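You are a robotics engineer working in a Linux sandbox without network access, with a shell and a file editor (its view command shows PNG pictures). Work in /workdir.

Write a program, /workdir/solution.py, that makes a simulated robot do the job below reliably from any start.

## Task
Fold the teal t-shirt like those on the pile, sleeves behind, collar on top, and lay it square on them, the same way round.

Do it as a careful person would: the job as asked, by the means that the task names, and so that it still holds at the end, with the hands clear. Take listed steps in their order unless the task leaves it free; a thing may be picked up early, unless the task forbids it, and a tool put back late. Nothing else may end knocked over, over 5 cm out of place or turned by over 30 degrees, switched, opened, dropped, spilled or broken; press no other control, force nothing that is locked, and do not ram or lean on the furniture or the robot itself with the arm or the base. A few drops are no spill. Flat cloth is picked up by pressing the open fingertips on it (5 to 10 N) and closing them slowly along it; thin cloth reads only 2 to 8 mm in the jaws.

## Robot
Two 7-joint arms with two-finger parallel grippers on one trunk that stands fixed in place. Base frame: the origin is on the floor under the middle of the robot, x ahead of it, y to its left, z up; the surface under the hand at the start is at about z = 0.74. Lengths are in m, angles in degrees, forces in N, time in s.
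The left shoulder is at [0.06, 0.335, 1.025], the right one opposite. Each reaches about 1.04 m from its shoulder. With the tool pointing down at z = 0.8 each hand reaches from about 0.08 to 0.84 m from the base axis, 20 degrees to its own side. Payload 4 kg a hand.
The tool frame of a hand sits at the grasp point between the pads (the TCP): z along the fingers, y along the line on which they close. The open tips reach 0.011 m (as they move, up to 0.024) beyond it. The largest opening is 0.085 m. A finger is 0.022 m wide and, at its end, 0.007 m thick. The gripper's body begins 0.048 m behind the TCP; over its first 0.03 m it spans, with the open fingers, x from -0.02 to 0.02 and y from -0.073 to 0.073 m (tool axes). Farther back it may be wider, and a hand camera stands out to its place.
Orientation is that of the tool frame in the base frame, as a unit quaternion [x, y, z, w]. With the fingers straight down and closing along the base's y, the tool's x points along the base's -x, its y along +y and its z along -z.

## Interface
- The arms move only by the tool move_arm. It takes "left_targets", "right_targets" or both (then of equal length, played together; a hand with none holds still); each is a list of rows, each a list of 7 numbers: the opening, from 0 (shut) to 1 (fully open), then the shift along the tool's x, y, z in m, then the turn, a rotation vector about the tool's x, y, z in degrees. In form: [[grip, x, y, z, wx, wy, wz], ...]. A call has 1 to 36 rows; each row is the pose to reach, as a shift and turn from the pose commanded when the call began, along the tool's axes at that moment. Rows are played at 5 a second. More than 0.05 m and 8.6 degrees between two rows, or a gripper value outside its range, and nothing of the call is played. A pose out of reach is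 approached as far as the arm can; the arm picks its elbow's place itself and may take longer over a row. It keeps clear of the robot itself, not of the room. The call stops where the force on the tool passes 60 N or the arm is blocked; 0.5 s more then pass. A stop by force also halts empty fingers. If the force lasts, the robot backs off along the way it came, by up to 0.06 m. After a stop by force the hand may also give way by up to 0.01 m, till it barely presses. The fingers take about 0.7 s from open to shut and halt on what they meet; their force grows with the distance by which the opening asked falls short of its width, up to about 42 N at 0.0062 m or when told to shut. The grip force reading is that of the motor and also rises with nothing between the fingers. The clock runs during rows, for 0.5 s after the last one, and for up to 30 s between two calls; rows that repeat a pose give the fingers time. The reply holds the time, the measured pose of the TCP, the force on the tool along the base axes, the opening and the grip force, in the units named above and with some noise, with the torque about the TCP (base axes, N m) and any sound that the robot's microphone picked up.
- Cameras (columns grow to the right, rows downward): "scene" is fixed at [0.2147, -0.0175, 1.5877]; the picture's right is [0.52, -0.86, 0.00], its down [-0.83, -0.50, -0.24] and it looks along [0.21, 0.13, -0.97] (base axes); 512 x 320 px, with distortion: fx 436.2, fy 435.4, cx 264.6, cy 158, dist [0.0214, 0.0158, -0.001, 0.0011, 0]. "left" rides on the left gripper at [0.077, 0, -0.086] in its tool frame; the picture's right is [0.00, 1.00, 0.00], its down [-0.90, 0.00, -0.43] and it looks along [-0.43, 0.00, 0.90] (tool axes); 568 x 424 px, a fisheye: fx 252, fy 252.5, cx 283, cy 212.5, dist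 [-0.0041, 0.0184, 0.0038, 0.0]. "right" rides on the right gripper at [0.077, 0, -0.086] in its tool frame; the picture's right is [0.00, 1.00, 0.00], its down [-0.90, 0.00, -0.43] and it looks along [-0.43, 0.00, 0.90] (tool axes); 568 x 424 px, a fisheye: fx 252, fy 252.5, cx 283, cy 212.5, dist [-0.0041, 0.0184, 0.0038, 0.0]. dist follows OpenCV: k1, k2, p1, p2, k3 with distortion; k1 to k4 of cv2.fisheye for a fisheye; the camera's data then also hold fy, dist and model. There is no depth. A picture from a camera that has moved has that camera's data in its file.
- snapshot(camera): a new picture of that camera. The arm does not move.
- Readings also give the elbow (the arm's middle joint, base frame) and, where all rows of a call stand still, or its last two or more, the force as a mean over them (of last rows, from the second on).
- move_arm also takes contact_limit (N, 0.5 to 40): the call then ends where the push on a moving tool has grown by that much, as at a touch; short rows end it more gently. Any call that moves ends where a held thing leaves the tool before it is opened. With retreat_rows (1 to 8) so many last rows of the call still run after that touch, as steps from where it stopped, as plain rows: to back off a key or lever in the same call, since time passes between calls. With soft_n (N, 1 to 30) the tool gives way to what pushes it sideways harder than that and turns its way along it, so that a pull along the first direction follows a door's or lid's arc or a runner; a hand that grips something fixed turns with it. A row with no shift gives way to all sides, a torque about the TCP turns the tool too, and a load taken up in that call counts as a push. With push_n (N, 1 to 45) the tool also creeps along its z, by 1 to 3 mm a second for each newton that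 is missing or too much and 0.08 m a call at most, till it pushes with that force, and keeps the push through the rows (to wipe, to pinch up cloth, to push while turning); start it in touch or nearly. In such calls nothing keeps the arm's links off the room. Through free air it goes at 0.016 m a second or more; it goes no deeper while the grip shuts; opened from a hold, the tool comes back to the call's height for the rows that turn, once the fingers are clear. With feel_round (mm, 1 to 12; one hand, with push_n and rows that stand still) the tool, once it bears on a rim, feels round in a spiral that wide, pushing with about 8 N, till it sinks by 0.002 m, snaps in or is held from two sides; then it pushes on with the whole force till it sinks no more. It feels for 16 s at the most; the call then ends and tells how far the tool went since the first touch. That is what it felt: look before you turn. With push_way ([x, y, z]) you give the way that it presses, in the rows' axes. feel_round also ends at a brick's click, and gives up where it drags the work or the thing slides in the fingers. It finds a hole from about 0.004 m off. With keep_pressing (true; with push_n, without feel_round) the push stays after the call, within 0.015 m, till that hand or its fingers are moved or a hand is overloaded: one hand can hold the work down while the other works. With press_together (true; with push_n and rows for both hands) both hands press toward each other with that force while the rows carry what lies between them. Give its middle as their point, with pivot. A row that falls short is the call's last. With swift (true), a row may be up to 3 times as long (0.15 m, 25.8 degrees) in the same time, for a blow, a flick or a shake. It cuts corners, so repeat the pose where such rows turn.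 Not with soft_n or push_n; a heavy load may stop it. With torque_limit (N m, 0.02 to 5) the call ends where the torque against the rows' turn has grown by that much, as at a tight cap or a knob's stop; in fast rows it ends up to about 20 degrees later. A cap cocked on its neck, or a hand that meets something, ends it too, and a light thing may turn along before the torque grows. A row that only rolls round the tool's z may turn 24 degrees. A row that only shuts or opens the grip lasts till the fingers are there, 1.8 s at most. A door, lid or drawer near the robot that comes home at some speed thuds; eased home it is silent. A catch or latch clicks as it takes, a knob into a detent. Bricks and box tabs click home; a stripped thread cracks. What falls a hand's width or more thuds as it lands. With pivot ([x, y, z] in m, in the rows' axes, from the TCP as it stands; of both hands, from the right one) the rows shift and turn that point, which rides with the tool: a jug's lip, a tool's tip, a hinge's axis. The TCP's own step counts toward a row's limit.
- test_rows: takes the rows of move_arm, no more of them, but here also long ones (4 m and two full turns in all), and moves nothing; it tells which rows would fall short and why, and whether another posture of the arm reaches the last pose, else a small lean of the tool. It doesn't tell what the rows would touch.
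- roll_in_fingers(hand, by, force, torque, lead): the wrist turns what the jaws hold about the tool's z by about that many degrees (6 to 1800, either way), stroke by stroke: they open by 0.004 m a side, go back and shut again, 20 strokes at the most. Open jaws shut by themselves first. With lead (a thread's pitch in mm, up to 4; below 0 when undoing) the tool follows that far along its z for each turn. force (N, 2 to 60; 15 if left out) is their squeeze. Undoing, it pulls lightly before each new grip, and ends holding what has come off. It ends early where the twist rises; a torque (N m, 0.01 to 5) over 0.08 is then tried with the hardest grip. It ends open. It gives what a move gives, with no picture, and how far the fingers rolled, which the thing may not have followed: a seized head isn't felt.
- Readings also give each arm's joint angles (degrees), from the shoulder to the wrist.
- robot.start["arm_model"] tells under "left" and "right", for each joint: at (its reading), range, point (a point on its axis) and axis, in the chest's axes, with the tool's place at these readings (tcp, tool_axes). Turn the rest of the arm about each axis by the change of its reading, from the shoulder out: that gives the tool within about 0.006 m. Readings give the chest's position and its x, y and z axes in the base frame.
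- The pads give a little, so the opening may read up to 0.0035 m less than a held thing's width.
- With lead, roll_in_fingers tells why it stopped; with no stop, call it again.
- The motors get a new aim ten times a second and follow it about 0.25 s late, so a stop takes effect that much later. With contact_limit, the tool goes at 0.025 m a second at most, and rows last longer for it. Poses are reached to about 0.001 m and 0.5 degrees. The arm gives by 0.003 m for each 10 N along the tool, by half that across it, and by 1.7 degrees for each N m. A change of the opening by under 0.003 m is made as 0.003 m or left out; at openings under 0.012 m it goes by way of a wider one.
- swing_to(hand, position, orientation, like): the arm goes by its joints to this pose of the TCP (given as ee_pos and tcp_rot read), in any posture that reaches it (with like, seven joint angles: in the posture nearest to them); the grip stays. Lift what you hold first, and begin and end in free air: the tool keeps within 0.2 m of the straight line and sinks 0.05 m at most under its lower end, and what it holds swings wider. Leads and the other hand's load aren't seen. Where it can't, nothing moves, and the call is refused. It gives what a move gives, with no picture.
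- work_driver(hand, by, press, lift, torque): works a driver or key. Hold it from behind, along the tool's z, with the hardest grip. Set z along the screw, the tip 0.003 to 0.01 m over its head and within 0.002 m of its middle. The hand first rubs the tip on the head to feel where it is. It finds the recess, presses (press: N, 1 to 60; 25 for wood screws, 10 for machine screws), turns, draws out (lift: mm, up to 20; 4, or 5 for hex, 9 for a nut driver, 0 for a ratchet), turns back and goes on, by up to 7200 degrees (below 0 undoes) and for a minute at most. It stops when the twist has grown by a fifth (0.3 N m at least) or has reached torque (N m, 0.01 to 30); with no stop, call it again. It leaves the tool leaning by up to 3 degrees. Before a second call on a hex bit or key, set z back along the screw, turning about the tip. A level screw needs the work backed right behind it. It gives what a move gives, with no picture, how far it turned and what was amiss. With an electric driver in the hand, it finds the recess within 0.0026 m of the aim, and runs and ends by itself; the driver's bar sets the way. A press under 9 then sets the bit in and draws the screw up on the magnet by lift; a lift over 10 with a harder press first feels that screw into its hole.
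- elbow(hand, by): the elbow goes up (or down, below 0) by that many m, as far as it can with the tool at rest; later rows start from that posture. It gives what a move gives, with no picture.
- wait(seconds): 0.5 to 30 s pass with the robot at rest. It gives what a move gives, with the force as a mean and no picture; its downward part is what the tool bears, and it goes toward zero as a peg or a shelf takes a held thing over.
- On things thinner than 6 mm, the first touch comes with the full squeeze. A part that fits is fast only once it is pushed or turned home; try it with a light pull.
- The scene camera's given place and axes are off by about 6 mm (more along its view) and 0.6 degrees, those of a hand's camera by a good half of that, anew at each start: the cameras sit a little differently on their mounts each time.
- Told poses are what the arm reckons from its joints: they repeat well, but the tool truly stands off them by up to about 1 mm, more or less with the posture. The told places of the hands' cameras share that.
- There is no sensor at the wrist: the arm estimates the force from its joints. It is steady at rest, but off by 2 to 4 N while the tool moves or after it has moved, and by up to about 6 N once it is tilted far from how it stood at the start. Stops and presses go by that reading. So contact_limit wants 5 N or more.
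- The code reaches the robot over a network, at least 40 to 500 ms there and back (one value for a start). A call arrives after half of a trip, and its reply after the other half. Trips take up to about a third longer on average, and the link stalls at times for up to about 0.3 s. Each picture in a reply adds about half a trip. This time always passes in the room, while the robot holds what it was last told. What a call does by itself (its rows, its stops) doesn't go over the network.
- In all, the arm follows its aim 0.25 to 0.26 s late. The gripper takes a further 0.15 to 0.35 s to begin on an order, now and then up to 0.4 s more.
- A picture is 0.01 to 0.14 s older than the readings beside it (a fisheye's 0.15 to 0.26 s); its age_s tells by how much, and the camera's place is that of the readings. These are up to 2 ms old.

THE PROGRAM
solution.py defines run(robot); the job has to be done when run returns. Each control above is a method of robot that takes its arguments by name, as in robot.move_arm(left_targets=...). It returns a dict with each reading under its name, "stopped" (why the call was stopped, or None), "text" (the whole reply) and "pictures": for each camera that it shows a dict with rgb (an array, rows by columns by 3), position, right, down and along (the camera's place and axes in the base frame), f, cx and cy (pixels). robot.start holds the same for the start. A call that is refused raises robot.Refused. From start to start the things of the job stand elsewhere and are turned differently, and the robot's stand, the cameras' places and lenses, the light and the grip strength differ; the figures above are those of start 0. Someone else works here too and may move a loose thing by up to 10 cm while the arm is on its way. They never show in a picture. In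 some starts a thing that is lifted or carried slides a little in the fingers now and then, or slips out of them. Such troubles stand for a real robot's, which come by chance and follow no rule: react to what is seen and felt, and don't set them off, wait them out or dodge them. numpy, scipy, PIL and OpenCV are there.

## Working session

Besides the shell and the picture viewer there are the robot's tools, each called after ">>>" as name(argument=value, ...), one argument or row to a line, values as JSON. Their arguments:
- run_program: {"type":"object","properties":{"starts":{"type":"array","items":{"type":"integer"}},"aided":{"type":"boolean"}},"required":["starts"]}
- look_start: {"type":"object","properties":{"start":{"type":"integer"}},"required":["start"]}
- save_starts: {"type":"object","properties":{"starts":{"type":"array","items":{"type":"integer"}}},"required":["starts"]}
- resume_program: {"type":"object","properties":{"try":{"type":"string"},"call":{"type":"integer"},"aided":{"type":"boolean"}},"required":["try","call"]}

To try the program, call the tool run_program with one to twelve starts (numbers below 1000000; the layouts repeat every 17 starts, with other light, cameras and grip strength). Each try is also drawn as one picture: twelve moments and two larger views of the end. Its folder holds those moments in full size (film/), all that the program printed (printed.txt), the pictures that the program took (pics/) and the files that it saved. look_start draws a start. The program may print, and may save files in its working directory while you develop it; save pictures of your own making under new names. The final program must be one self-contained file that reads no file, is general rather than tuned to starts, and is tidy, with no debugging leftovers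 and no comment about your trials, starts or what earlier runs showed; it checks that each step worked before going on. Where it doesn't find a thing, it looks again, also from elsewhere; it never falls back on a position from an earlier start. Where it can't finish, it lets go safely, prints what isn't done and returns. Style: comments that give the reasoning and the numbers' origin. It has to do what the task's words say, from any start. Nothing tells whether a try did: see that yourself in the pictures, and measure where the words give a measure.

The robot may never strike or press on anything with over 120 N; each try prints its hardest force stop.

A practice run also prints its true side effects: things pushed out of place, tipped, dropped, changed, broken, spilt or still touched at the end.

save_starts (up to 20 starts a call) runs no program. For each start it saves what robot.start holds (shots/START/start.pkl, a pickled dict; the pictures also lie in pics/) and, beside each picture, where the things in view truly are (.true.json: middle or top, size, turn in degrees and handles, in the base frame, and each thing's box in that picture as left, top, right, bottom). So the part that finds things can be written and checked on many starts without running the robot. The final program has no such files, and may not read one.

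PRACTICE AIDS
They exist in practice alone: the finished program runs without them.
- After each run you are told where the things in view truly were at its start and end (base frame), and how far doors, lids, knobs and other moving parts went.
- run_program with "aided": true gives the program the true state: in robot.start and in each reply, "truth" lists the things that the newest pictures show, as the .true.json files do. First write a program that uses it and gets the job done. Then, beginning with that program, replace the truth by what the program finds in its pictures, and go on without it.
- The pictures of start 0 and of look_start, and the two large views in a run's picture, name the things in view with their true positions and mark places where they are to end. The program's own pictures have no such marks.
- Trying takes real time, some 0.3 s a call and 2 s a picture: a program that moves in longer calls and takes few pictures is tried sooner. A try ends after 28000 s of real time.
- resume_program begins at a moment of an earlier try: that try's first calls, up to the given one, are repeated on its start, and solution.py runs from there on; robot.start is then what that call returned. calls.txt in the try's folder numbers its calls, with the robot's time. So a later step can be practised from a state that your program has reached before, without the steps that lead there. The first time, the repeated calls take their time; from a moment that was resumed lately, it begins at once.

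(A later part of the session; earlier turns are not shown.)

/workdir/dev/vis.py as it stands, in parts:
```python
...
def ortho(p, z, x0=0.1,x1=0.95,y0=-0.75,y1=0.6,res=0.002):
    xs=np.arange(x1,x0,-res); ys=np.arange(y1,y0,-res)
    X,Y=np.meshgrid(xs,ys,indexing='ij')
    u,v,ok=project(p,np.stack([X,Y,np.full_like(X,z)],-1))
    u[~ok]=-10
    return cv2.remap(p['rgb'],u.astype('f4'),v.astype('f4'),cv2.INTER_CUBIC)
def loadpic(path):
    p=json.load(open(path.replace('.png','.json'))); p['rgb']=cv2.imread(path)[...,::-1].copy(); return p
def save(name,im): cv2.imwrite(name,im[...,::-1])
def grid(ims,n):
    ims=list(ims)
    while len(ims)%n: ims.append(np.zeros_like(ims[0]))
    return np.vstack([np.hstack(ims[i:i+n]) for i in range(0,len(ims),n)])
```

View /workdir/dev/a.png

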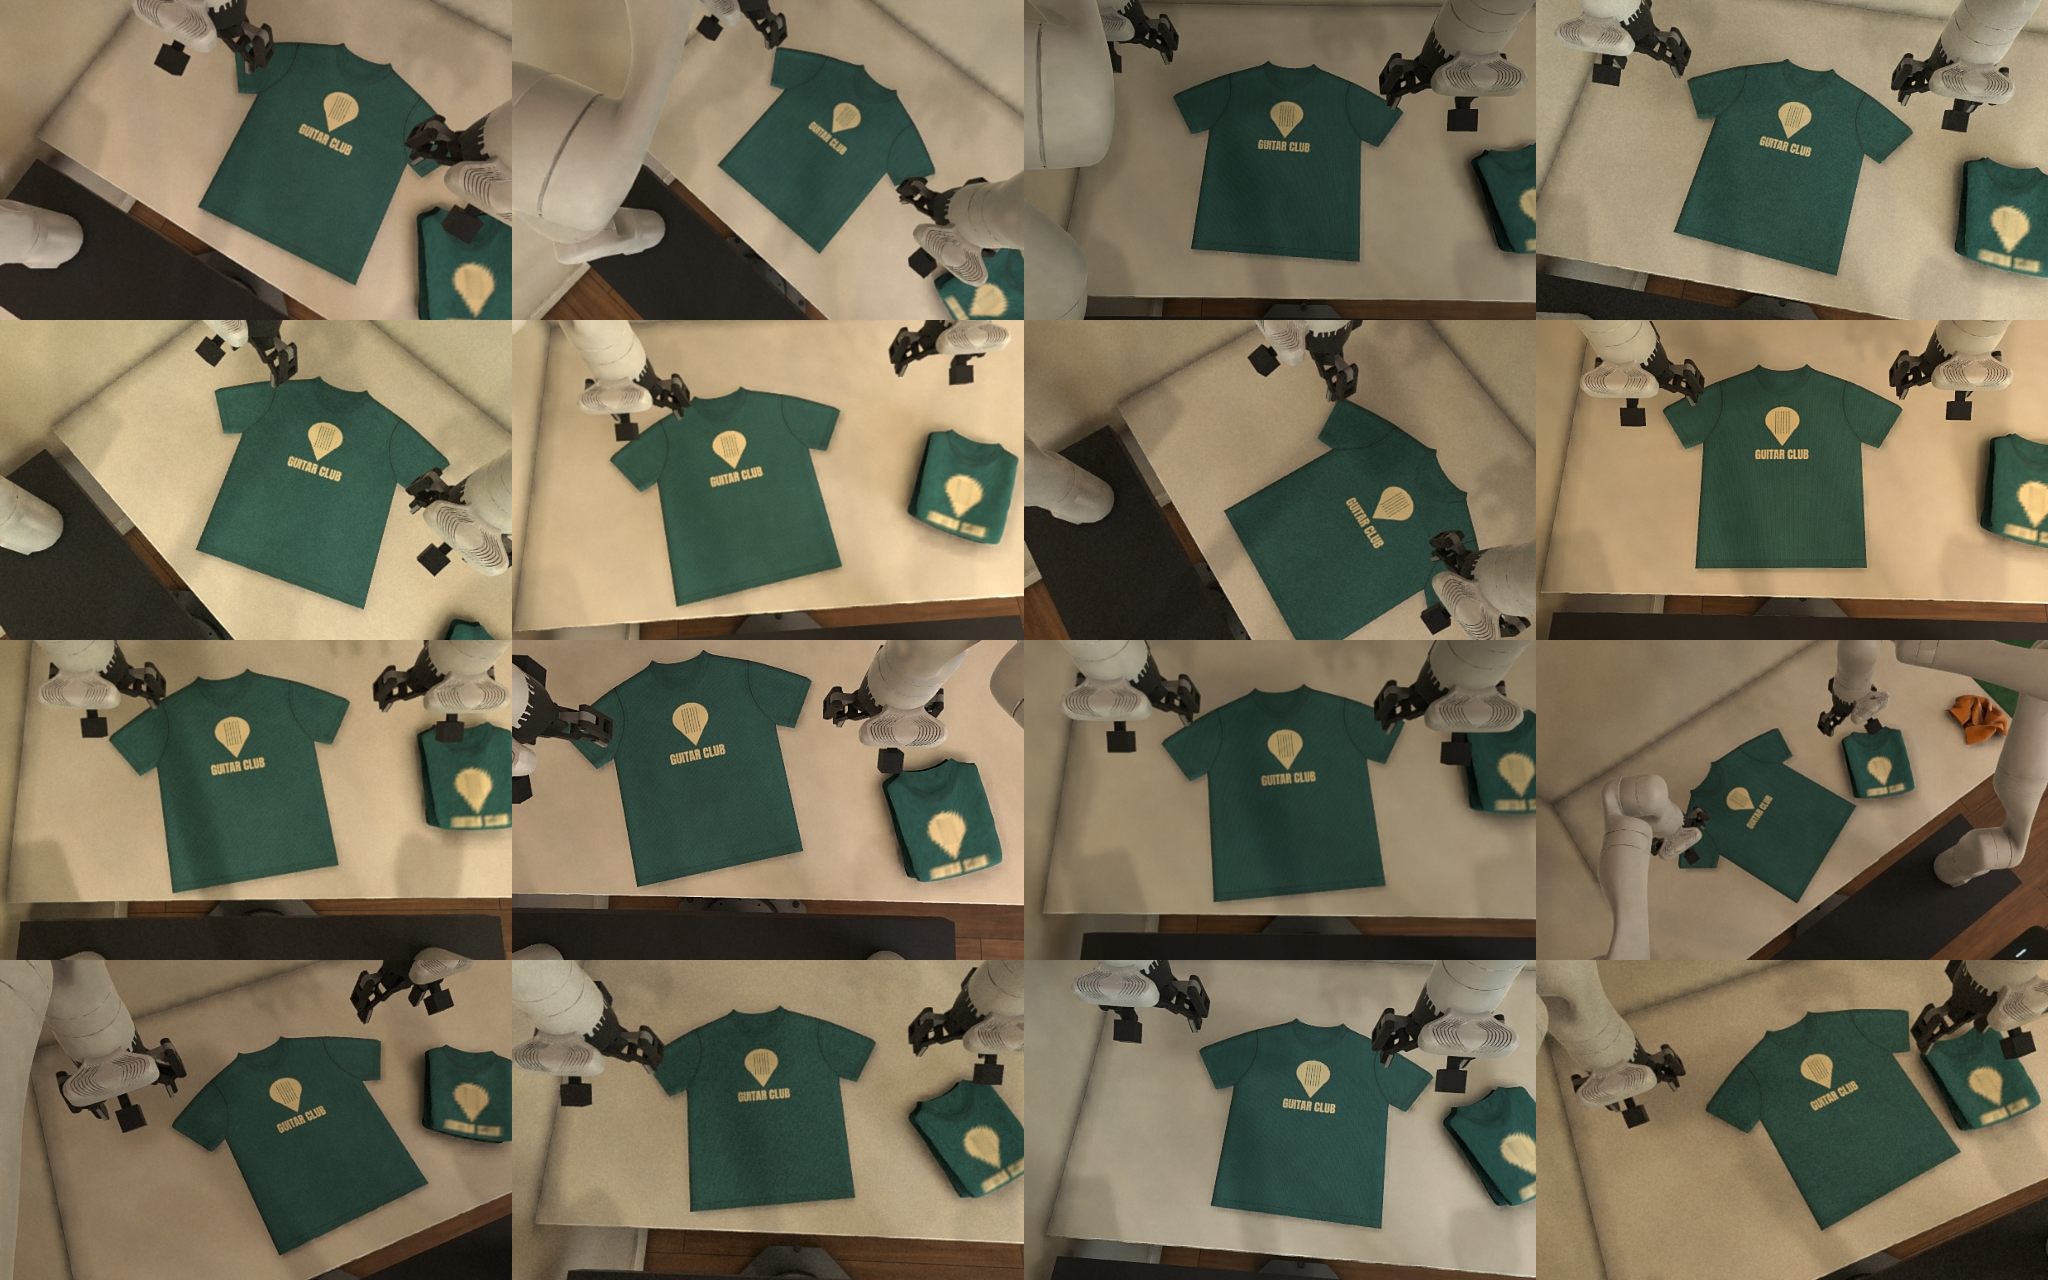

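View /workdir/dev/b.png

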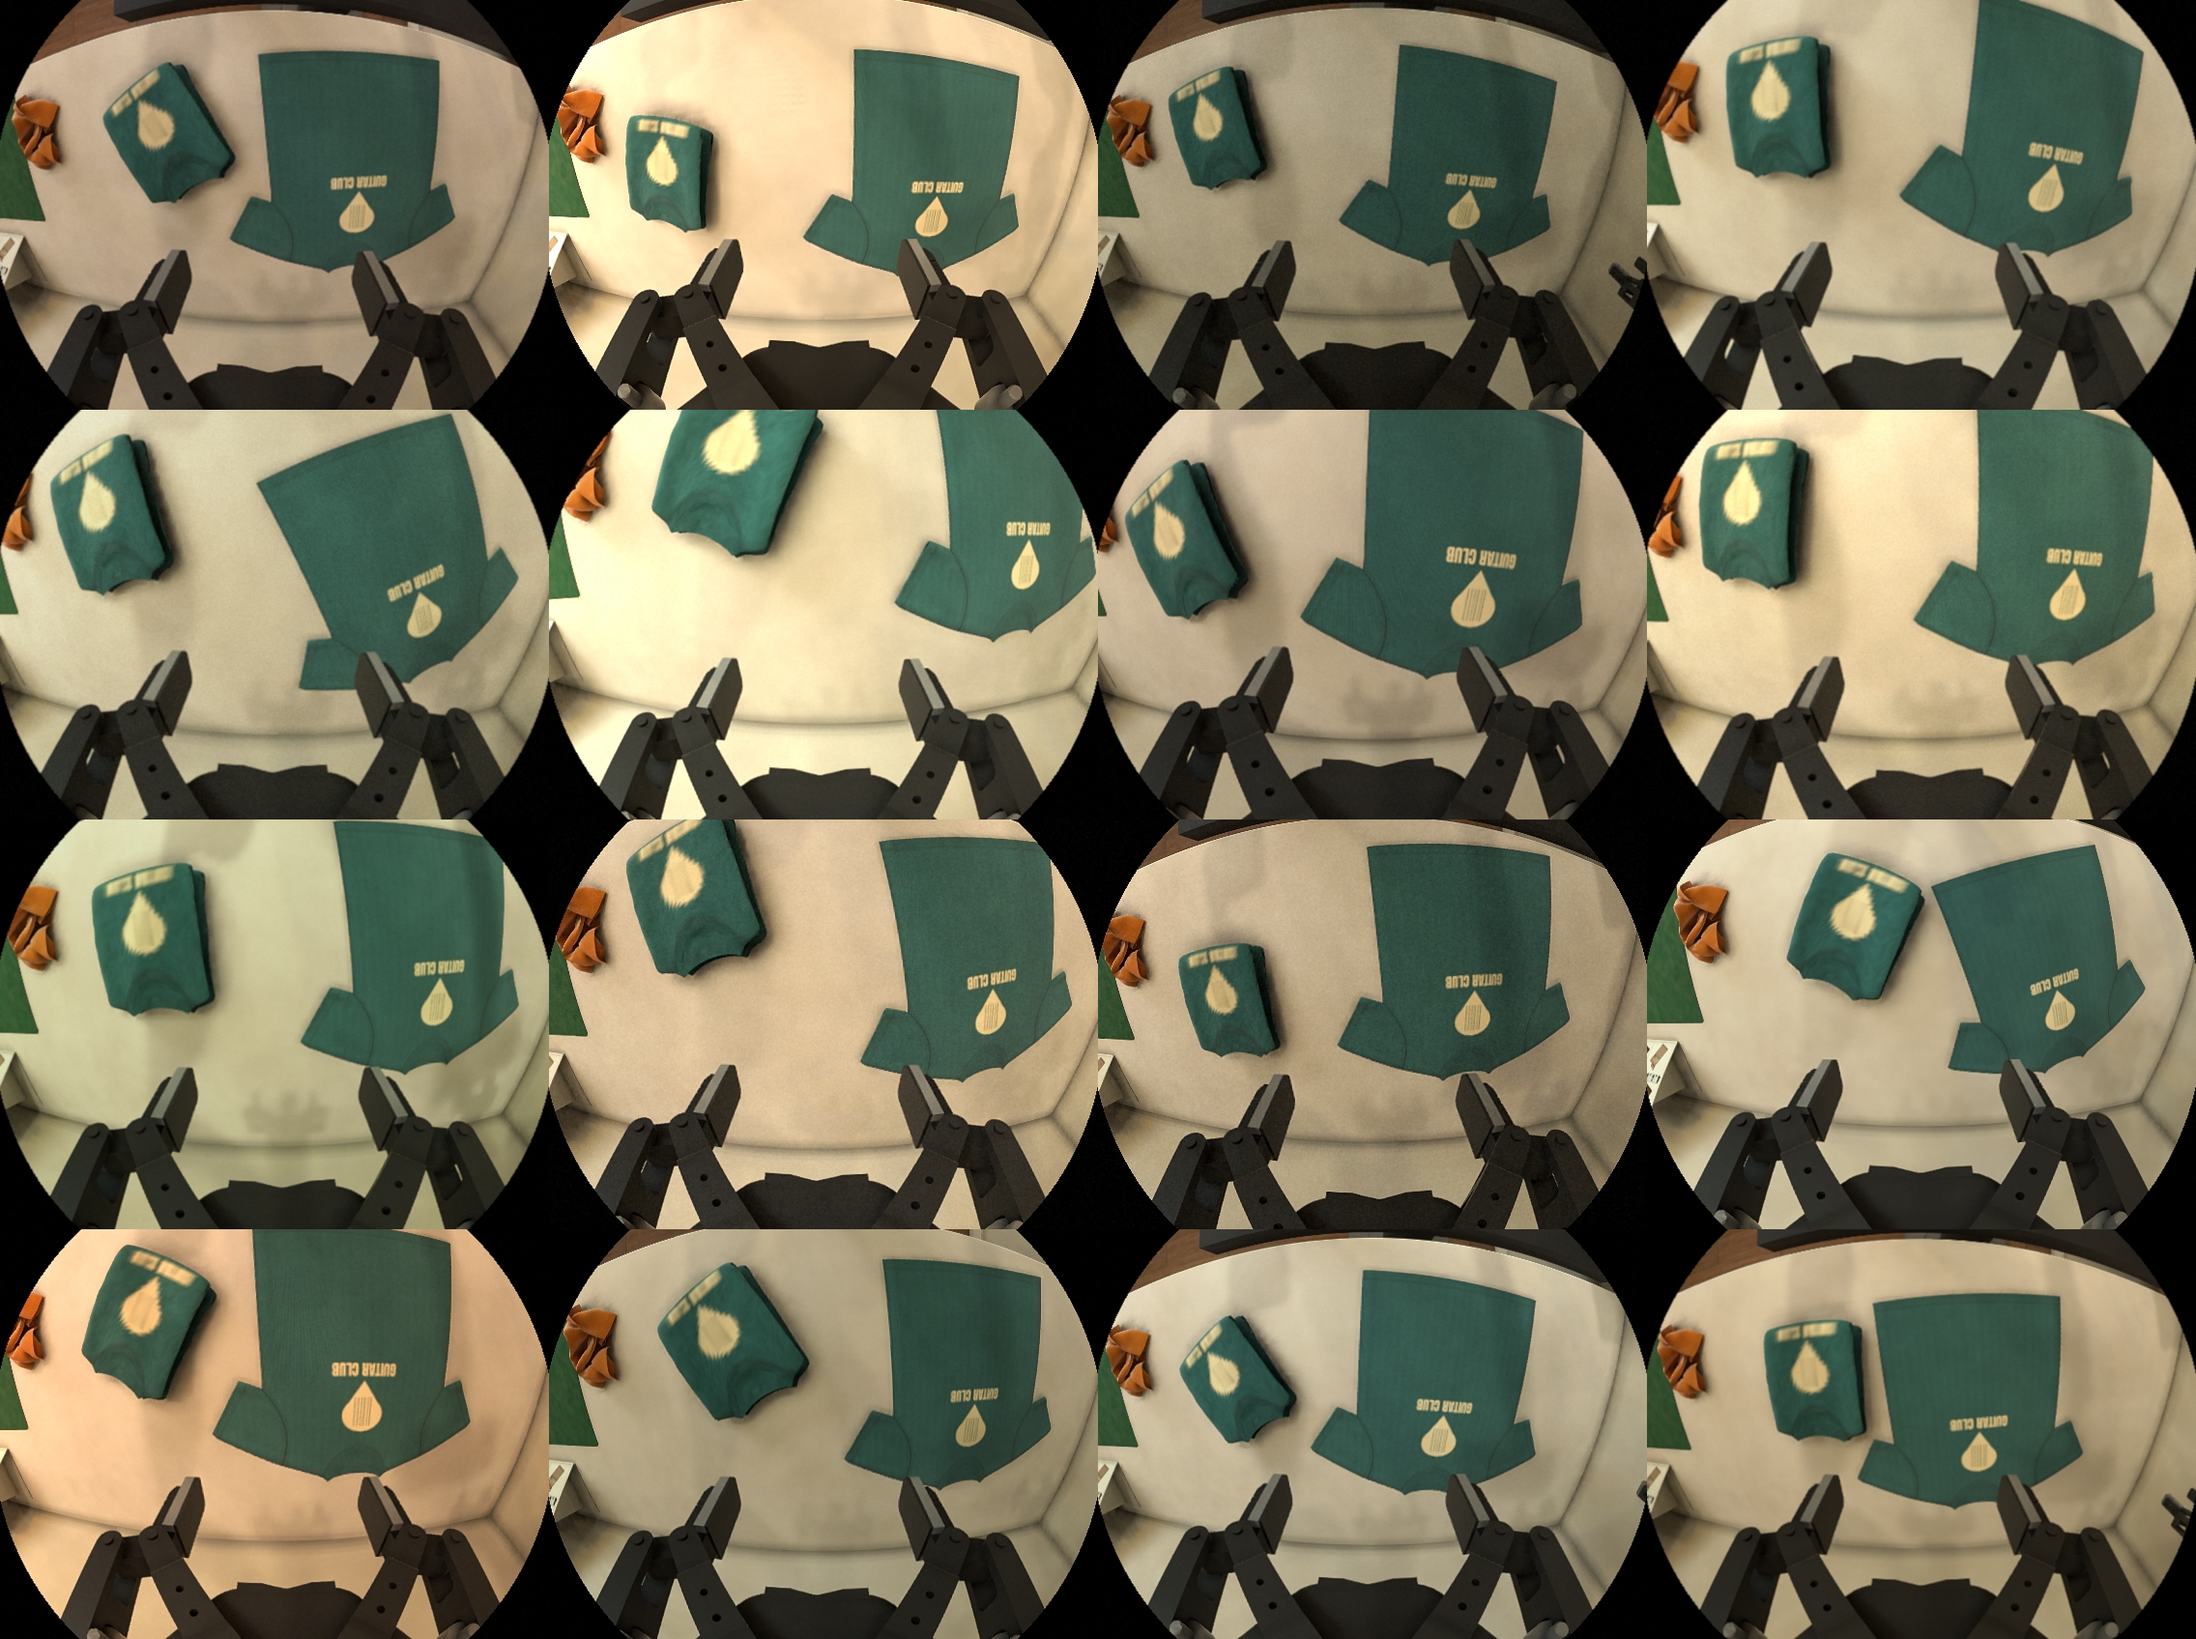

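```bash
cd /workdir; python3 - <<'E'
import sys; sys.path.insert(0,'/workdir/dev')
from vis import *
def g(im,x1=0.95,y1=0.6,res=0.002):
    im=im.copy()
    for x in np.arange(0.1,0.96,0.1):
        r=int(round((x1-x)/res)); cv2.line(im,(0,r),(im.shape[1],r),(0,0,255),1); cv2.putText(im,f'{x:.1f}',(0,r-2),0,0.4,(255,255,0))
    for y in np.arange(-0.9,0.61,0.1):
        c=int(round((y1-y)/res)); cv2.line(im,(c,0),(c,im.shape[0]),(0,0,255),1); cv2.putText(im,f'{y:.1f}',(c,10),0,0.4,(255,255,0))
    return im
out=[]
for i in (0,11,14):
    s=pickle.load(open(f'/workdir/shots/{i}/start.pkl','rb'))
    for c in ('scene','right'):
        out.append(g(ortho(s['pictures'][c],0.742,y0=-0.95)))
save('/workdir/dev/a.png',grid(out,2))
E
```

```text
(no output)
```

View /workdir/dev/a.png

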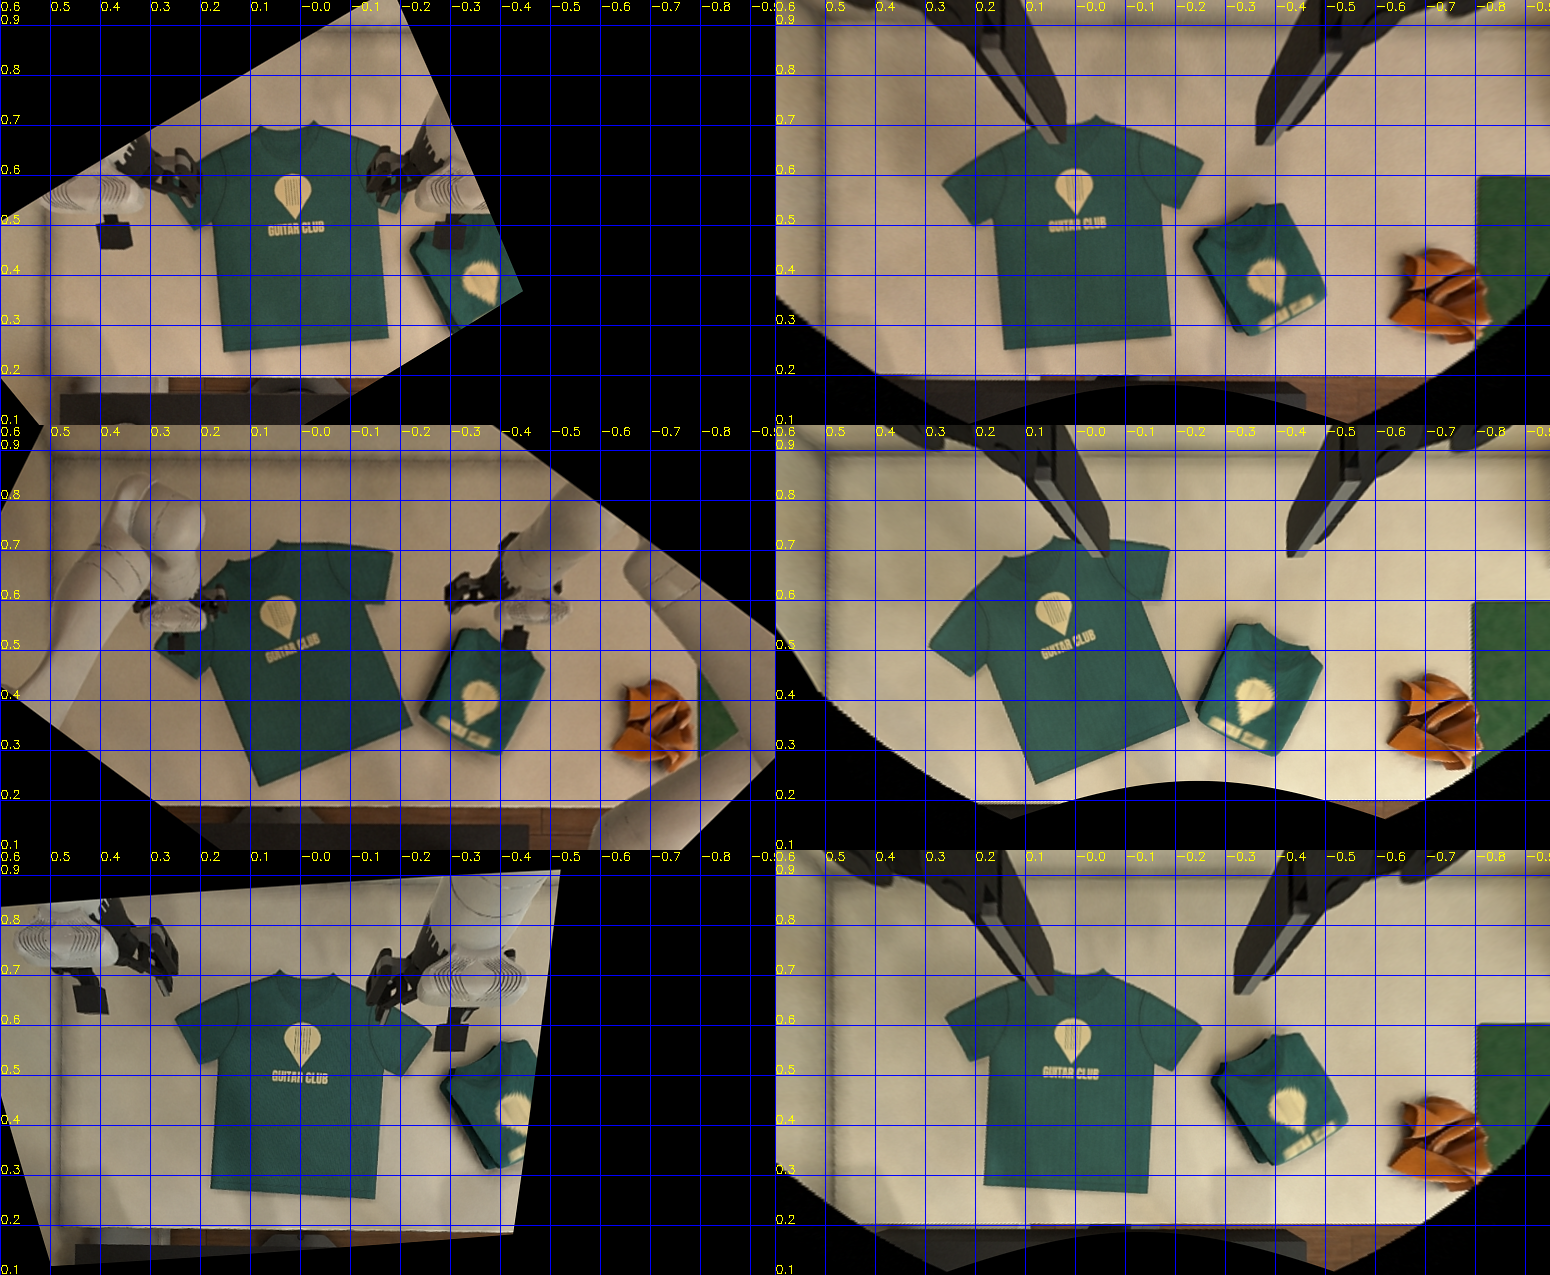

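```bash
cd /workdir; cat > dev/base.py <<'E'
import numpy as np, cv2, pickle
from scipy.spatial.transform import Rotation as Rot, Slerp
HANDS=('left','right')
def down(yaw=0.0, lean=0.0, lean_dir=0.0):
    """fingers down, closing along base y turned by yaw; the fingers lean by `lean` so the tips point toward lean_dir"""
    R=Rot.from_euler('z',yaw,degrees=True)*Rot.from_quat([0,1,0,0])
    a=np.radians(lean_dir)
    return Rot.from_rotvec(np.radians(lean)*np.array([np.sin(a),-np.cos(a),0]))*R
class Rig:
    def __init__(s,robot):
        s.r=robot; s.last=robot.start; s.pos={}; s.rot={}; s.grip={}
        for h in HANDS:
            s.sync(h); s.grip[h]=min(1,s.last[h+'_grip_width']/0.085)
            if s.grip[h]<0.12: s.grip[h]=0.0
    def sync(s,h):
        s.pos[h]=np.array(s.last[h+'_ee_pos']); s.rot[h]=Rot.from_quat(s.last[h+'_tcp_rot'])
    def play(s,paths,**kw):
        n=max(len(p) for p in paths.values())
        paths={h:list(p)+[p[-1]]*(n-len(p)) for h,p in paths.items()}
        for i in range(0,n,36):
            a={}
            for h,p in paths.items():
                inv=s.rot[h].inv()
                a[h+'_targets']=[[float(np.clip(g,0,1)),*map(float,inv.apply(q-s.pos[h])),*map(float,(inv*R).as_rotvec(degrees=True))] for q,R,g in p[i:i+36]]
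            s.last=s.r.move_arm(**a,**kw)
            for h,p in paths.items():
                q,R,g=p[i:i+36][-1]; s.grip[h]=g
                s.sync(h)
                if not s.last['stopped'] and 'push_n' not in kw and np.linalg.norm(q-s.pos[h])<0.002 and (R.inv()*s.rot[h]).magnitude()<0.015:
                    s.pos[h]=np.array(q); s.rot[h]=R
            if s.last['stopped']:
                print('stopped:',s.last['stopped']); break
        return s.last
    def path(s,ways,step=0.04,turn=8.0,minrows=1):
        """ways: hand -> list of (pos, rot or None, grip or None)"""
        out={h:[] for h in ways}; cur={h:(s.pos[h],s.rot[h],s.grip[h]) for h in ways}
        for k in range(len(next(iter(ways.values())))):
            nxt={}
            for h,w in ways.items():
                q,R,g=w[k]; c=cur[h]
                nxt[h]=(c[0] if q is None else np.array(q,float),c[1] if R is None else R,c[2] if g is None else g)
            n=max(minrows,*[int(np.ceil(max(np.linalg.norm(nxt[h][0]-cur[h][0])/step,np.degrees((cur[h][1].inv()*nxt[h][1]).magnitude())/turn))) for h in ways])
            for h in ways:
                c,e=cur[h],nxt[h]; rv=(c[1].inv()*e[1]).as_rotvec()
                for i in range(1,n+1):
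                    t=i/n; out[h].append((c[0]+t*(e[0]-c[0]),c[1]*Rot.from_rotvec(t*rv),c[2]+t*(e[2]-c[2])))
            cur=nxt
        return out
    def go(s,ways,step=0.04,turn=8.0,minrows=1,**kw):
        return s.play(s.path(ways,step,turn,minrows),**kw)
    def say(s,tag):
        L=s.last
        print(tag,'t=%.1f'%L['time_s'],*[f"| {h[0]} {L[h+'_ee_pos']} F{L[h+'_ft_force']} w{L[h+'_grip_width']} g{L[h+'_gripper_force']}" for h in HANDS])
    def snap(s,*cams):
        out={}
        for c in cams:
            r=s.r.snapshot(camera=c); out[c]=r['pictures'][c]
            for t in r.get('truth',[]) if not isinstance(r.get('truth'),dict) else r['truth']['things']:
                if t['name']=='teal t-shirt' and c==cams[0]: print('   truth',{k:v for k,v in t.items() if k not in('box','name','corners')})
        return out
def truth(r,name='teal t-shirt'):
    T=r['truth']; T=T['things'] if isinstance(T,dict) else T
    return [t for t in T if t['name']==name]
E
cat > dev/e1.py <<'E'
def run(robot):
    g=Rig(robot)
    print(robot.start['truth'])
    t=truth(robot.start)[0]
    c=np.array(t['own_corners'])[:,:2]; hem=(c[0]+c[1])/2; u=np.array(t['neck'][:2])-hem; u/=np.linalg.norm(u); v=np.array([-u[1],u[0]])
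    yaw=np.degrees(np.arctan2(u[1],u[0]))
    P=lambda a,b,z: np.r_[hem+a*u+b*v,z]
    sg={'left':1,'right':-1}
    g.go({h:[(P(0.385,0.14*sg[h],0.80),down(yaw),0.5)] for h in HANDS}); g.say('above'); print(g.last['text']); print(g.last['pictures'].keys())
    g.go({h:[(P(0.385,0.14*sg[h],0.772),None,None)] for h in HANDS}); g.say('near')
    g.go({h:[(None,None,None)] for h in HANDS},minrows=6,push_n=7); g.say('press'); print(g.last['text'])
    g.snap('left')
    g.go({h:[(None,None,0)] for h in HANDS},minrows=10,push_n=7); g.say('pinch'); print(g.last['text'])
    g.snap('left')
    g.go({h:[(g.pos[h]+[0,0,0.08],None,0)] for h in HANDS},step=0.02); g.say('lift')
    g.snap('left','scene')
    g.go({h:[(P(0.3,0.14*sg[h],1.0),None,0),(P(0.35,0.14*sg[h],1.25),None,0)] for h in HANDS},step=0.03); g.say('lift')
    g.snap('left','scene')
    g.go({h:[(P(0.48,0.14*sg[h],1.22),None,0),(P(0.48,0.14*sg[h],1.17),None,0),(P(0.1,0.14*sg[h],0.79),None,0)] for h in HANDS},step=0.025); g.say('lay')
    g.snap('left','scene')
    g.go({h:[(None,None,0.5),(None,None,0.5),(g.pos[h]+[0,0,0.1],None,0.5)] for h in HANDS},minrows=3); g.say('rel')
    g.go({h:[([0.4,0.3*sg[h],1.1],down(0),1)] for h in HANDS}); g.say('up')
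    g.snap('scene','left','right')
E
cat dev/base.py dev/e1.py > solution.py
```

```text
(no output)
```

>>> run_program(
  starts=[14],
  aided=true,
)

```text
start 14: the program ran to its end; ended at 32 s after 20 calls; force stops 0; side effects: none; picture: runs/002_start14/film.png
truly, at the start (base frame, m): teal t-shirt middle [0.5, 0.013, 0.742], its own corners (two of the hem, then the upper outer ends) [[0.277, 0.191, 0.742], [0.26, -0.142, 0.742], [0.602, -0.245, 0.743], [0.627, 0.259, 0.743]], the middle of its top edge [0.703, 0.002, 0.742], 100% lying open; folded teal t-shirt middle [0.449, -0.392, 0.771], turned -59.0 degrees; folded teal t-shirt middle [0.454, -0.387, 0.75], turned -62.0 degrees
truly, at the end (base frame, m): teal t-shirt middle [0.603, -0.06, 0.76], its own corners (two of the hem, then the upper outer ends) [[0.573, 0.08, 0.746], [0.554, -0.187, 0.742], [0.648, -0.195, 0.741], [0.609, 0.141, 0.747]], the middle of its top edge [0.671, -0.066, 0.742], 31% lying open; folded teal t-shirt middle [0.449, -0.392, 0.771], turned -59.0 degrees; folded teal t-shirt middle [0.454, -0.387, 0.75], turned -62.0 degrees
0.21, -0.12]
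left_grip_width: 0.0032
left_gripper_force: 39.2
left_joint angles: [7.5, 61.4, -22.6, 62.1, 22.6, 60.1, 152.9]
left_elbow: [0.4259, 0.2882, 1.2279]
right_ee_pos: [0.6468, -0.1323, 0.7669]
right_tcp_rot: [0.025, 1.0, 0.002, 0.002]
right_ft_force: [-1.4, 2.6, 7.7]
right_mean force: [-0.33, 2.77, 7.08]
right_wrist_torque: [-0.21, 0.06, -0.02]
right_grip_width: 0.0032
right_gripper_force: 11.3
right_joint angles: [9.5, 59.7, -19.8, 65.1, 20.0, 58.1, 146.5]
right_elbow: [0.4178, -0.276, 1.239]
left joints allow a turn about the tool's z of: [30.0, -360.0]
right joints allow a turn about the tool's z of: [360.0, -40.0]
chest position: [-0.0004, 0.0001, 1.0249]
chest axes: [[1.0, 0.0, 0.0003], [0.0, 1.0, 0.0], [-0.0003, 0.0, 1.0]]
   truth {'centre': [0.509, 0.013, 0.743], 'top_z': 0.76, 'own_corners': [[0.287, 0.19, 0.742], [0.269, -0.14, 0.742], [0.624, -0.227, 0.742], [0.65, 0.238, 0.743]], 'lies_open': 1.0, 'neck': [0.697, 0.005, 0.742]}
lift t=17.1 | l [0.6597, 0.1407, 0.8402] F[-1.9, -2.2, -0.1] w0.0032 g39.2 | r [0.6455, -0.1322, 0.8417] F[1.2, 2.3, 0.5] w0.0032 g11.0
   truth {'centre': [0.524, 0.012, 0.765], 'top_z': 0.831, 'own_corners': [[0.309, 0.191, 0.742], [0.29, -0.142, 0.742], [0.66, -0.187, 0.746], [0.681, 0.195, 0.745]], 'lies_open': 0.91, 'neck': [0.695, 0.006, 0.814]}
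lift t=22.4 | l [0.6066, 0.1468, 1.1669] F[-0.2, -4.3, 0.9] w0.0032 g38.7 | r [0.5948, -0.1327, 1.177] F[1.9, 5.5, 1.2] w0.0032 g11.9
   truth {'centre': [0.577, 0.005, 1.017], 'top_z': 1.166, 'own_corners': [[0.535, 0.137, 0.792], [0.546, -0.154, 0.802], [0.618, -0.162, 1.07], [0.604, 0.165, 1.048]], 'lies_open': 0.2, 'neck': [0.642, 0.01, 1.149]}
lay t=24.0 | l [0.6151, 0.1479, 1.1711] F[-0.7, -5.8, -0.4] w0.0032 g38.8 | r [0.6038, -0.1343, 1.1801] F[0.2, 4.8, 0.8] w0.0036 g11.8
   truth {'centre': [0.589, 0.005, 1.02], 'top_z': 1.168, 'own_corners': [[0.55, 0.135, 0.795], [0.557, -0.151, 0.803], [0.629, -0.161, 1.072], [0.615, 0.164, 1.052]], 'lies_open': 0.2, 'neck': [0.651, 0.01, 1.154]}
rel t=28.3 | l [0.6144, 0.1483, 1.1743] F[-1.3, 0.7, -0.6] w0.0424 g0.0 | r [0.603, -0.1355, 1.1832] F[1.2, 0.4, 0.5] w0.0424 g0.1
up t=30.9 | l [0.3994, 0.2995, 1.099] F[-0.6, -0.6, -0.9] w0.0851 g0.1 | r [0.3997, -0.3008, 1.1001] F[1.6, 1.1, 0.1] w0.0851 g0.1
   truth {'centre': [0.603, -0.06, 0.76], 'top_z': 0.806, 'own_corners': [[0.573, 0.08, 0.746], [0.554, -0.187, 0.742], [0.648, -0.195, 0.741], [0.609, 0.141, 0.747]], 'lies_open': 0.31, 'neck': [0.671, -0.066, 0.742]}
```

```bash
cd /workdir/runs/002_start14; cat printed.txt | cut -c1-300; cat calls.txt | cut -c1-200; ls . pics film
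```

```text
[{'name': 'teal t-shirt', 'centre': [0.5, 0.013, 0.742], 'corners': [[0.26, -0.142, 0.742], [0.602, -0.245, 0.743], [0.627, 0.259, 0.743], [0.277, 0.191, 0.742]], 'top_z': 0.748, 'own_corners': [[0.277, 0.191, 0.742], [0.26, -0.142, 0.742], [0.602, -0.245, 0.743], [0.627, 0.259, 0.743]], 'lies_open'
above t=2.8 | l [0.6598, 0.1445, 0.7992] F[0.0, 2.3, 0.1] w0.0431 g0.0 | r [0.6457, -0.1348, 0.8002] F[1.1, 0.3, 0.1] w0.0428 g0.1
time_s: 2.8
left_ee_pos: [0.6598, 0.1445, 0.7992]
left_tcp_rot: [0.025, 1.0, 0.0, 0.0]
left_ft_force: [0.0, 2.3, 0.1]
left_wrist_torque: [-0.32, 0.05, 0.02]
left_grip_width: 0.0431
left_gripper_force: 0.0
left_joint angles: [7.4, 58.9, -22.8, 60.9, 21.7, 64.0, 153.3]
left_elbow: [0.417, 0.2899, 1.245]
right_ee_pos: [0.6457, -0.1348, 0.8002]
right_tcp_rot: [0.024, 1.0, 0.0, 0.001]
right_ft_force: [1.1, 0.3, 0.1]
right_wrist_torque: [-0.12, 0.17, -0.13]
right_grip_width: 0.0428
right_gripper_force: 0.1
right_joint angles: [8.7, 57.1, -21.6, 64.4, 20.5, 61.9, 146.4]
right_elbow: [0.4089, -0.2831, 1.255]
left joints allow a turn about the tool's z of: [30.0, -360.0]
right joints allow a turn about the tool's z of: [360.0, -40.0]
chest position: [-0.0001, 0.0001, 1.0249]
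chest axes: [[1.0, 0.0, 0.0], [0.0, 1.0, 0.0], [0.0, 0.0, 1.0]]
dict_keys([])
near t=3.9 | l [0.6597, 0.144, 0.7716] F[-0.9, -0.2, -1.6] w0.0431 g0.0 | r [0.6453, -0.1348, 0.7721] F[0.6, 1.2, 1.1] w0.0428 g0.1
press t=5.8 | l [0.6603, 0.1438, 0.764] F[-3.8, 0.0, 7.2] w0.0431 g1.0 | r [0.6453, -0.1346, 0.765] F[-0.7, 1.5, 4.8] w0.0428 g0.6
time_s: 5.8
left_ee_pos: [0.6603, 0.1438, 0.764]
left_tcp_rot: [0.025, 1.0, 0.0, 0.001]
left_ft_force: [-3.8, 0.0, 7.2]
left_mean force: [-2.55, -0.09, 3.87]
left_wrist_torque: [-0.08, -0.28, 0.09]
left_grip_width: 0.0431
left_gripper_force: 1.0
left_joint angles: [7.5, 61.6, -22.2, 62.1, 22.6, 60.2, 152.7]
left_elbow: [0.4257, 0.2869, 1.2269]
right_ee_pos: [0.6453, -0.1346, 0.765]
right_tcp_rot: [0.024, 1.0, 0.002, 0.002]
right_ft_force: [-0.7, 1.5, 4.8]
right_mean force: [0.16, 1.24, 2.61]
right_wrist_torque: [-0.17, 0.11, 0.03]
right_grip_width: 0.0428
right_gripper_force: 0.6
right_joint angles: [9.4, 59.6, -19.6, 65.8, 19.9, 57.6, 146.7]
right_elbow: [0.418, -0.277, 1.2402]
left joints allow a turn about the tool's z of: [30.0, -360.0]
right joints allow a turn about the tool's z of: [360.0, -40.0]
chest position: [-0.0004, 0.0001, 1.0249]
chest axes: [[1.0, 0.0, 0.0003], [0.0, 1.0, 0.0], [-0.0003, 0.0, 1.0]]
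   truth {'centre': [0.501, 0.013, 0.742], 'top_z': 0.748, 'own_corners': [[0.277, 0.191, 0.742], [0.261, -0.142, 0.742], [0.602, -0.245, 0.742], [0.628, 0.259, 0.742]], 'lies_open': 1.0, 'neck': [0.703, 0.002, 0.742]}
pinch t=15.2 | l [0.6611, 0.1408, 0.7664] F[-0.9, -4.6, 7.3] w0.0032 g39.2 | r [0.6468, -0.1323, 0.7669] F[-1.4, 2.6, 7.7] w0.0032 g11.3
time_s: 15.2
left_ee_pos: [0.6611, 0.1408, 0.7664]
left_tcp_rot: [0.028, 1.0, -0.004, 0.003]
left_ft_force: [-0.9, -4.6, 7.3]
left_mean force: [-1.23, -3.77, 7.09]
left_wrist_torque: [-0.03, -0.21, -0.12]
left_grip_width: 0.0032
left_gripper_force: 39.2
left_joint angles: [7.5, 61.4, -22.6, 62.1, 22.6, 60.1, 152.9]
left_elbow: [0.4259, 0.2882, 1.2279]
right_ee_pos: [0.6468, -0.1323, 0.7669]
right_tcp_rot: [0.025, 1.0, 0.002, 0.002]
right_ft_force: [-1.4, 2.6, 7.7]
right_mean force: [-0.33, 2.77, 7.08]
right_wrist_torque: [-0.21, 0.06, -0.02]
right_grip_width: 0.0032
right_gripper_force: 11.3
right_joint angles: [9.5, 59.7, -19.8, 65.1, 20.0, 58.1, 146.5]
right_elbow: [0.4178, -0.276, 1.239]
left joints allow a turn about the tool's z of: [30.0, -360.0]
right joints allow a turn about the tool's z of: [360.0, -40.0]
chest position: [-0.0004, 0.0001, 1.0249]
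chest axes: [[1.0, 0.0, 0.0003], [0.0, 1.0, 0.0], [-0.0003, 0.0, 1.0]]
   truth {'centre': [0.509, 0.013, 0.743], 'top_z': 0.76, 'own_corners': [[0.287, 0.19, 0.742], [0.269, -0.14, 0.742], [0.624, -0.227, 0.742], [0.65, 0.238, 0.743]], 'lies_open': 1.0, 'neck': [0.697, 0.005, 0.742]}
lift t=17.1 | l [0.6597, 0.1407, 0.8402] F[-1.9, -2.2, -0.1] w0.0032 g39.2 | r [0.6455, -0.1322, 0.8417] F[1.2, 2.3, 0.5] w0.0032 g11.0
   truth {'centre': [0.524, 0.012, 0.765], 'top_z': 0.831, 'own_corners': [[0.309, 0.191, 0.742], [0.29, -0.142, 0.742], [0.66, -0.187, 0.746], [0.681, 0.195, 0.745]], 'lies_open': 0.91, 'neck': [0.695, 0.006, 0.814]}
lift t=22.4 | l [0.6066, 0.1468, 1.1669] F[-0.2, -4.3, 0.9] w0.0032 g38.7 | r [0.5948, -0.1327, 1.177] F[1.9, 5.5, 1.2] w0.0032 g11.9
   truth {'centre': [0.577, 0.005, 1.017], 'top_z': 1.166, 'own_corners': [[0.535, 0.137, 0.792], [0.546, -0.154, 0.802], [0.618, -0.162, 1.07], [0.604, 0.165, 1.048]], 'lies_open': 0.2, 'neck': [0.642, 0.01, 1.149]}
lay t=24.0 | l [0.6151, 0.1479, 1.1711] F[-0.7, -5.8, -0.4] w0.0032 g38.8 | r [0.6038, -0.1343, 1.1801] F[0.2, 4.8, 0.8] w0.0036 g11.8
   truth {'centre': [0.589, 0.005, 1.02], 'top_z': 1.168, 'own_corners': [[0.55, 0.135, 0.795], [0.557, -0.151, 0.803], [0.629, -0.161, 1.072], [0.615, 0.164, 1.052]], 'lies_open': 0.2, 'neck': [0.651, 0.01, 1.154]}
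rel t=28.3 | l [0.6144, 0.1483, 1.1743] F[-1.3, 0.7, -0.6] w0.0424 g0.0 | r [0.603, -0.1355, 1.1832] F[1.2, 0.4, 0.5] w0.0424 g0.1
up t=30.9 | l [0.3994, 0.2995, 1.099] F[-0.6, -0.6, -0.9] w0.0851 g0.1 | r [0.3997, -0.3008, 1.1001] F[1.6, 1.1, 0.1] w0.0851 g0.1
   truth {'centre': [0.603, -0.06, 0.76], 'top_z': 0.806, 'own_corners': [[0.573, 0.08, 0.746], [0.554, -0.187, 0.742], [0.648, -0.195, 0.741], [0.609, 0.141, 0.747]], 'lies_open': 0.31, 'neck': [0.671, -0.066, 0.742]}
1 2.8 s move_arm
2 3.9 s move_arm
3 5.8 s move_arm
4 6.0 s snapshot
5 15.2 s move_arm
6 15.4 s snapshot
7 17.1 s move_arm
8 17.3 s snapshot
9 17.6 s snapshot
10 22.4 s move_arm
11 22.7 s snapshot
12 22.9 s snapshot
13 24.0 s move_arm
14 24.1 s snapshot
15 24.5 s snapshot
16 28.3 s move_arm
17 30.9 s move_arm
18 31.1 s snapshot
19 31.4 s snapshot
20 31.7 s snapshot
.:
calls.txt
film
film.png
pics
printed.txt
solution.py

film:
00_0s.png
01_6s.png
02_15s.png
03_15s.png
04_18s.png
05_23s.png
06_23s.png
07_24s.png
08_31s.png
09_31s.png
10_31s.png
11_32s.png

pics:
000_left.json
000_left.png
000_right.json
000_right.png
000_scene.json
000_scene.png
005_left.json
005_left.png
008_left.json
008_left.png
010_left.json
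010_left.png
011_scene.json
011_scene.png
013_left.json
013_left.png
015_scene.json
015_scene.png
017_left.json
017_left.png
018_scene.json
018_scene.png
022_scene.json
022_scene.png
023_left.json
023_left.png
024_right.json
024_right.png
```

View /workdir/runs/002_start14/film.png

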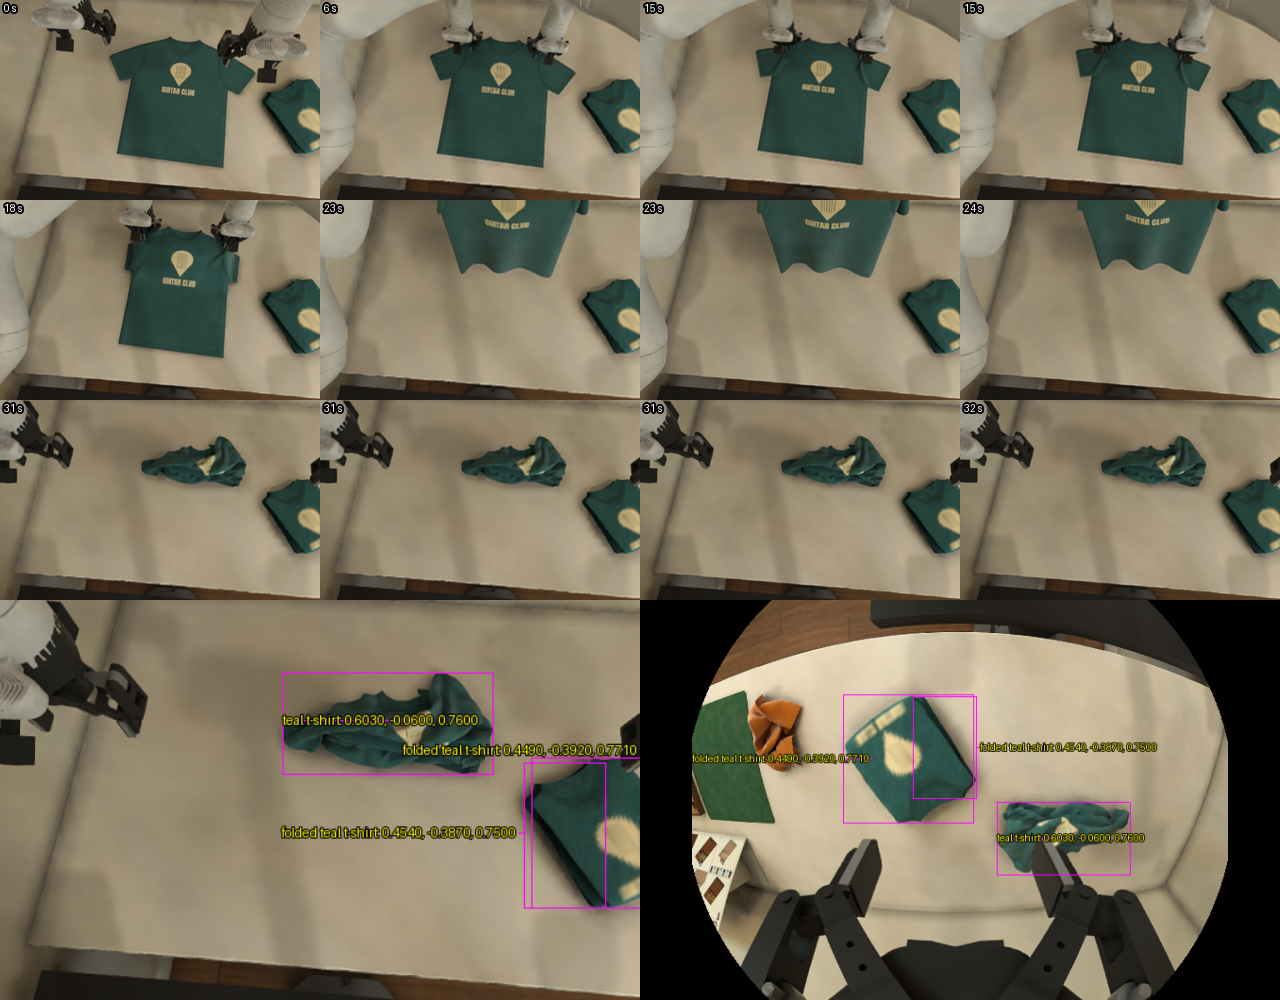

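```bash
cd /workdir; python3 - <<'E'
import sys; sys.path.insert(0,'/workdir/dev')
from vis import *
d='/workdir/runs/002_start14/pics/'
save('/workdir/dev/a.png',grid([loadpic(d+n+'_left.png')['rgb'] for n in ('005','008','010','013')],2))
E
```

```text
(no output)
```

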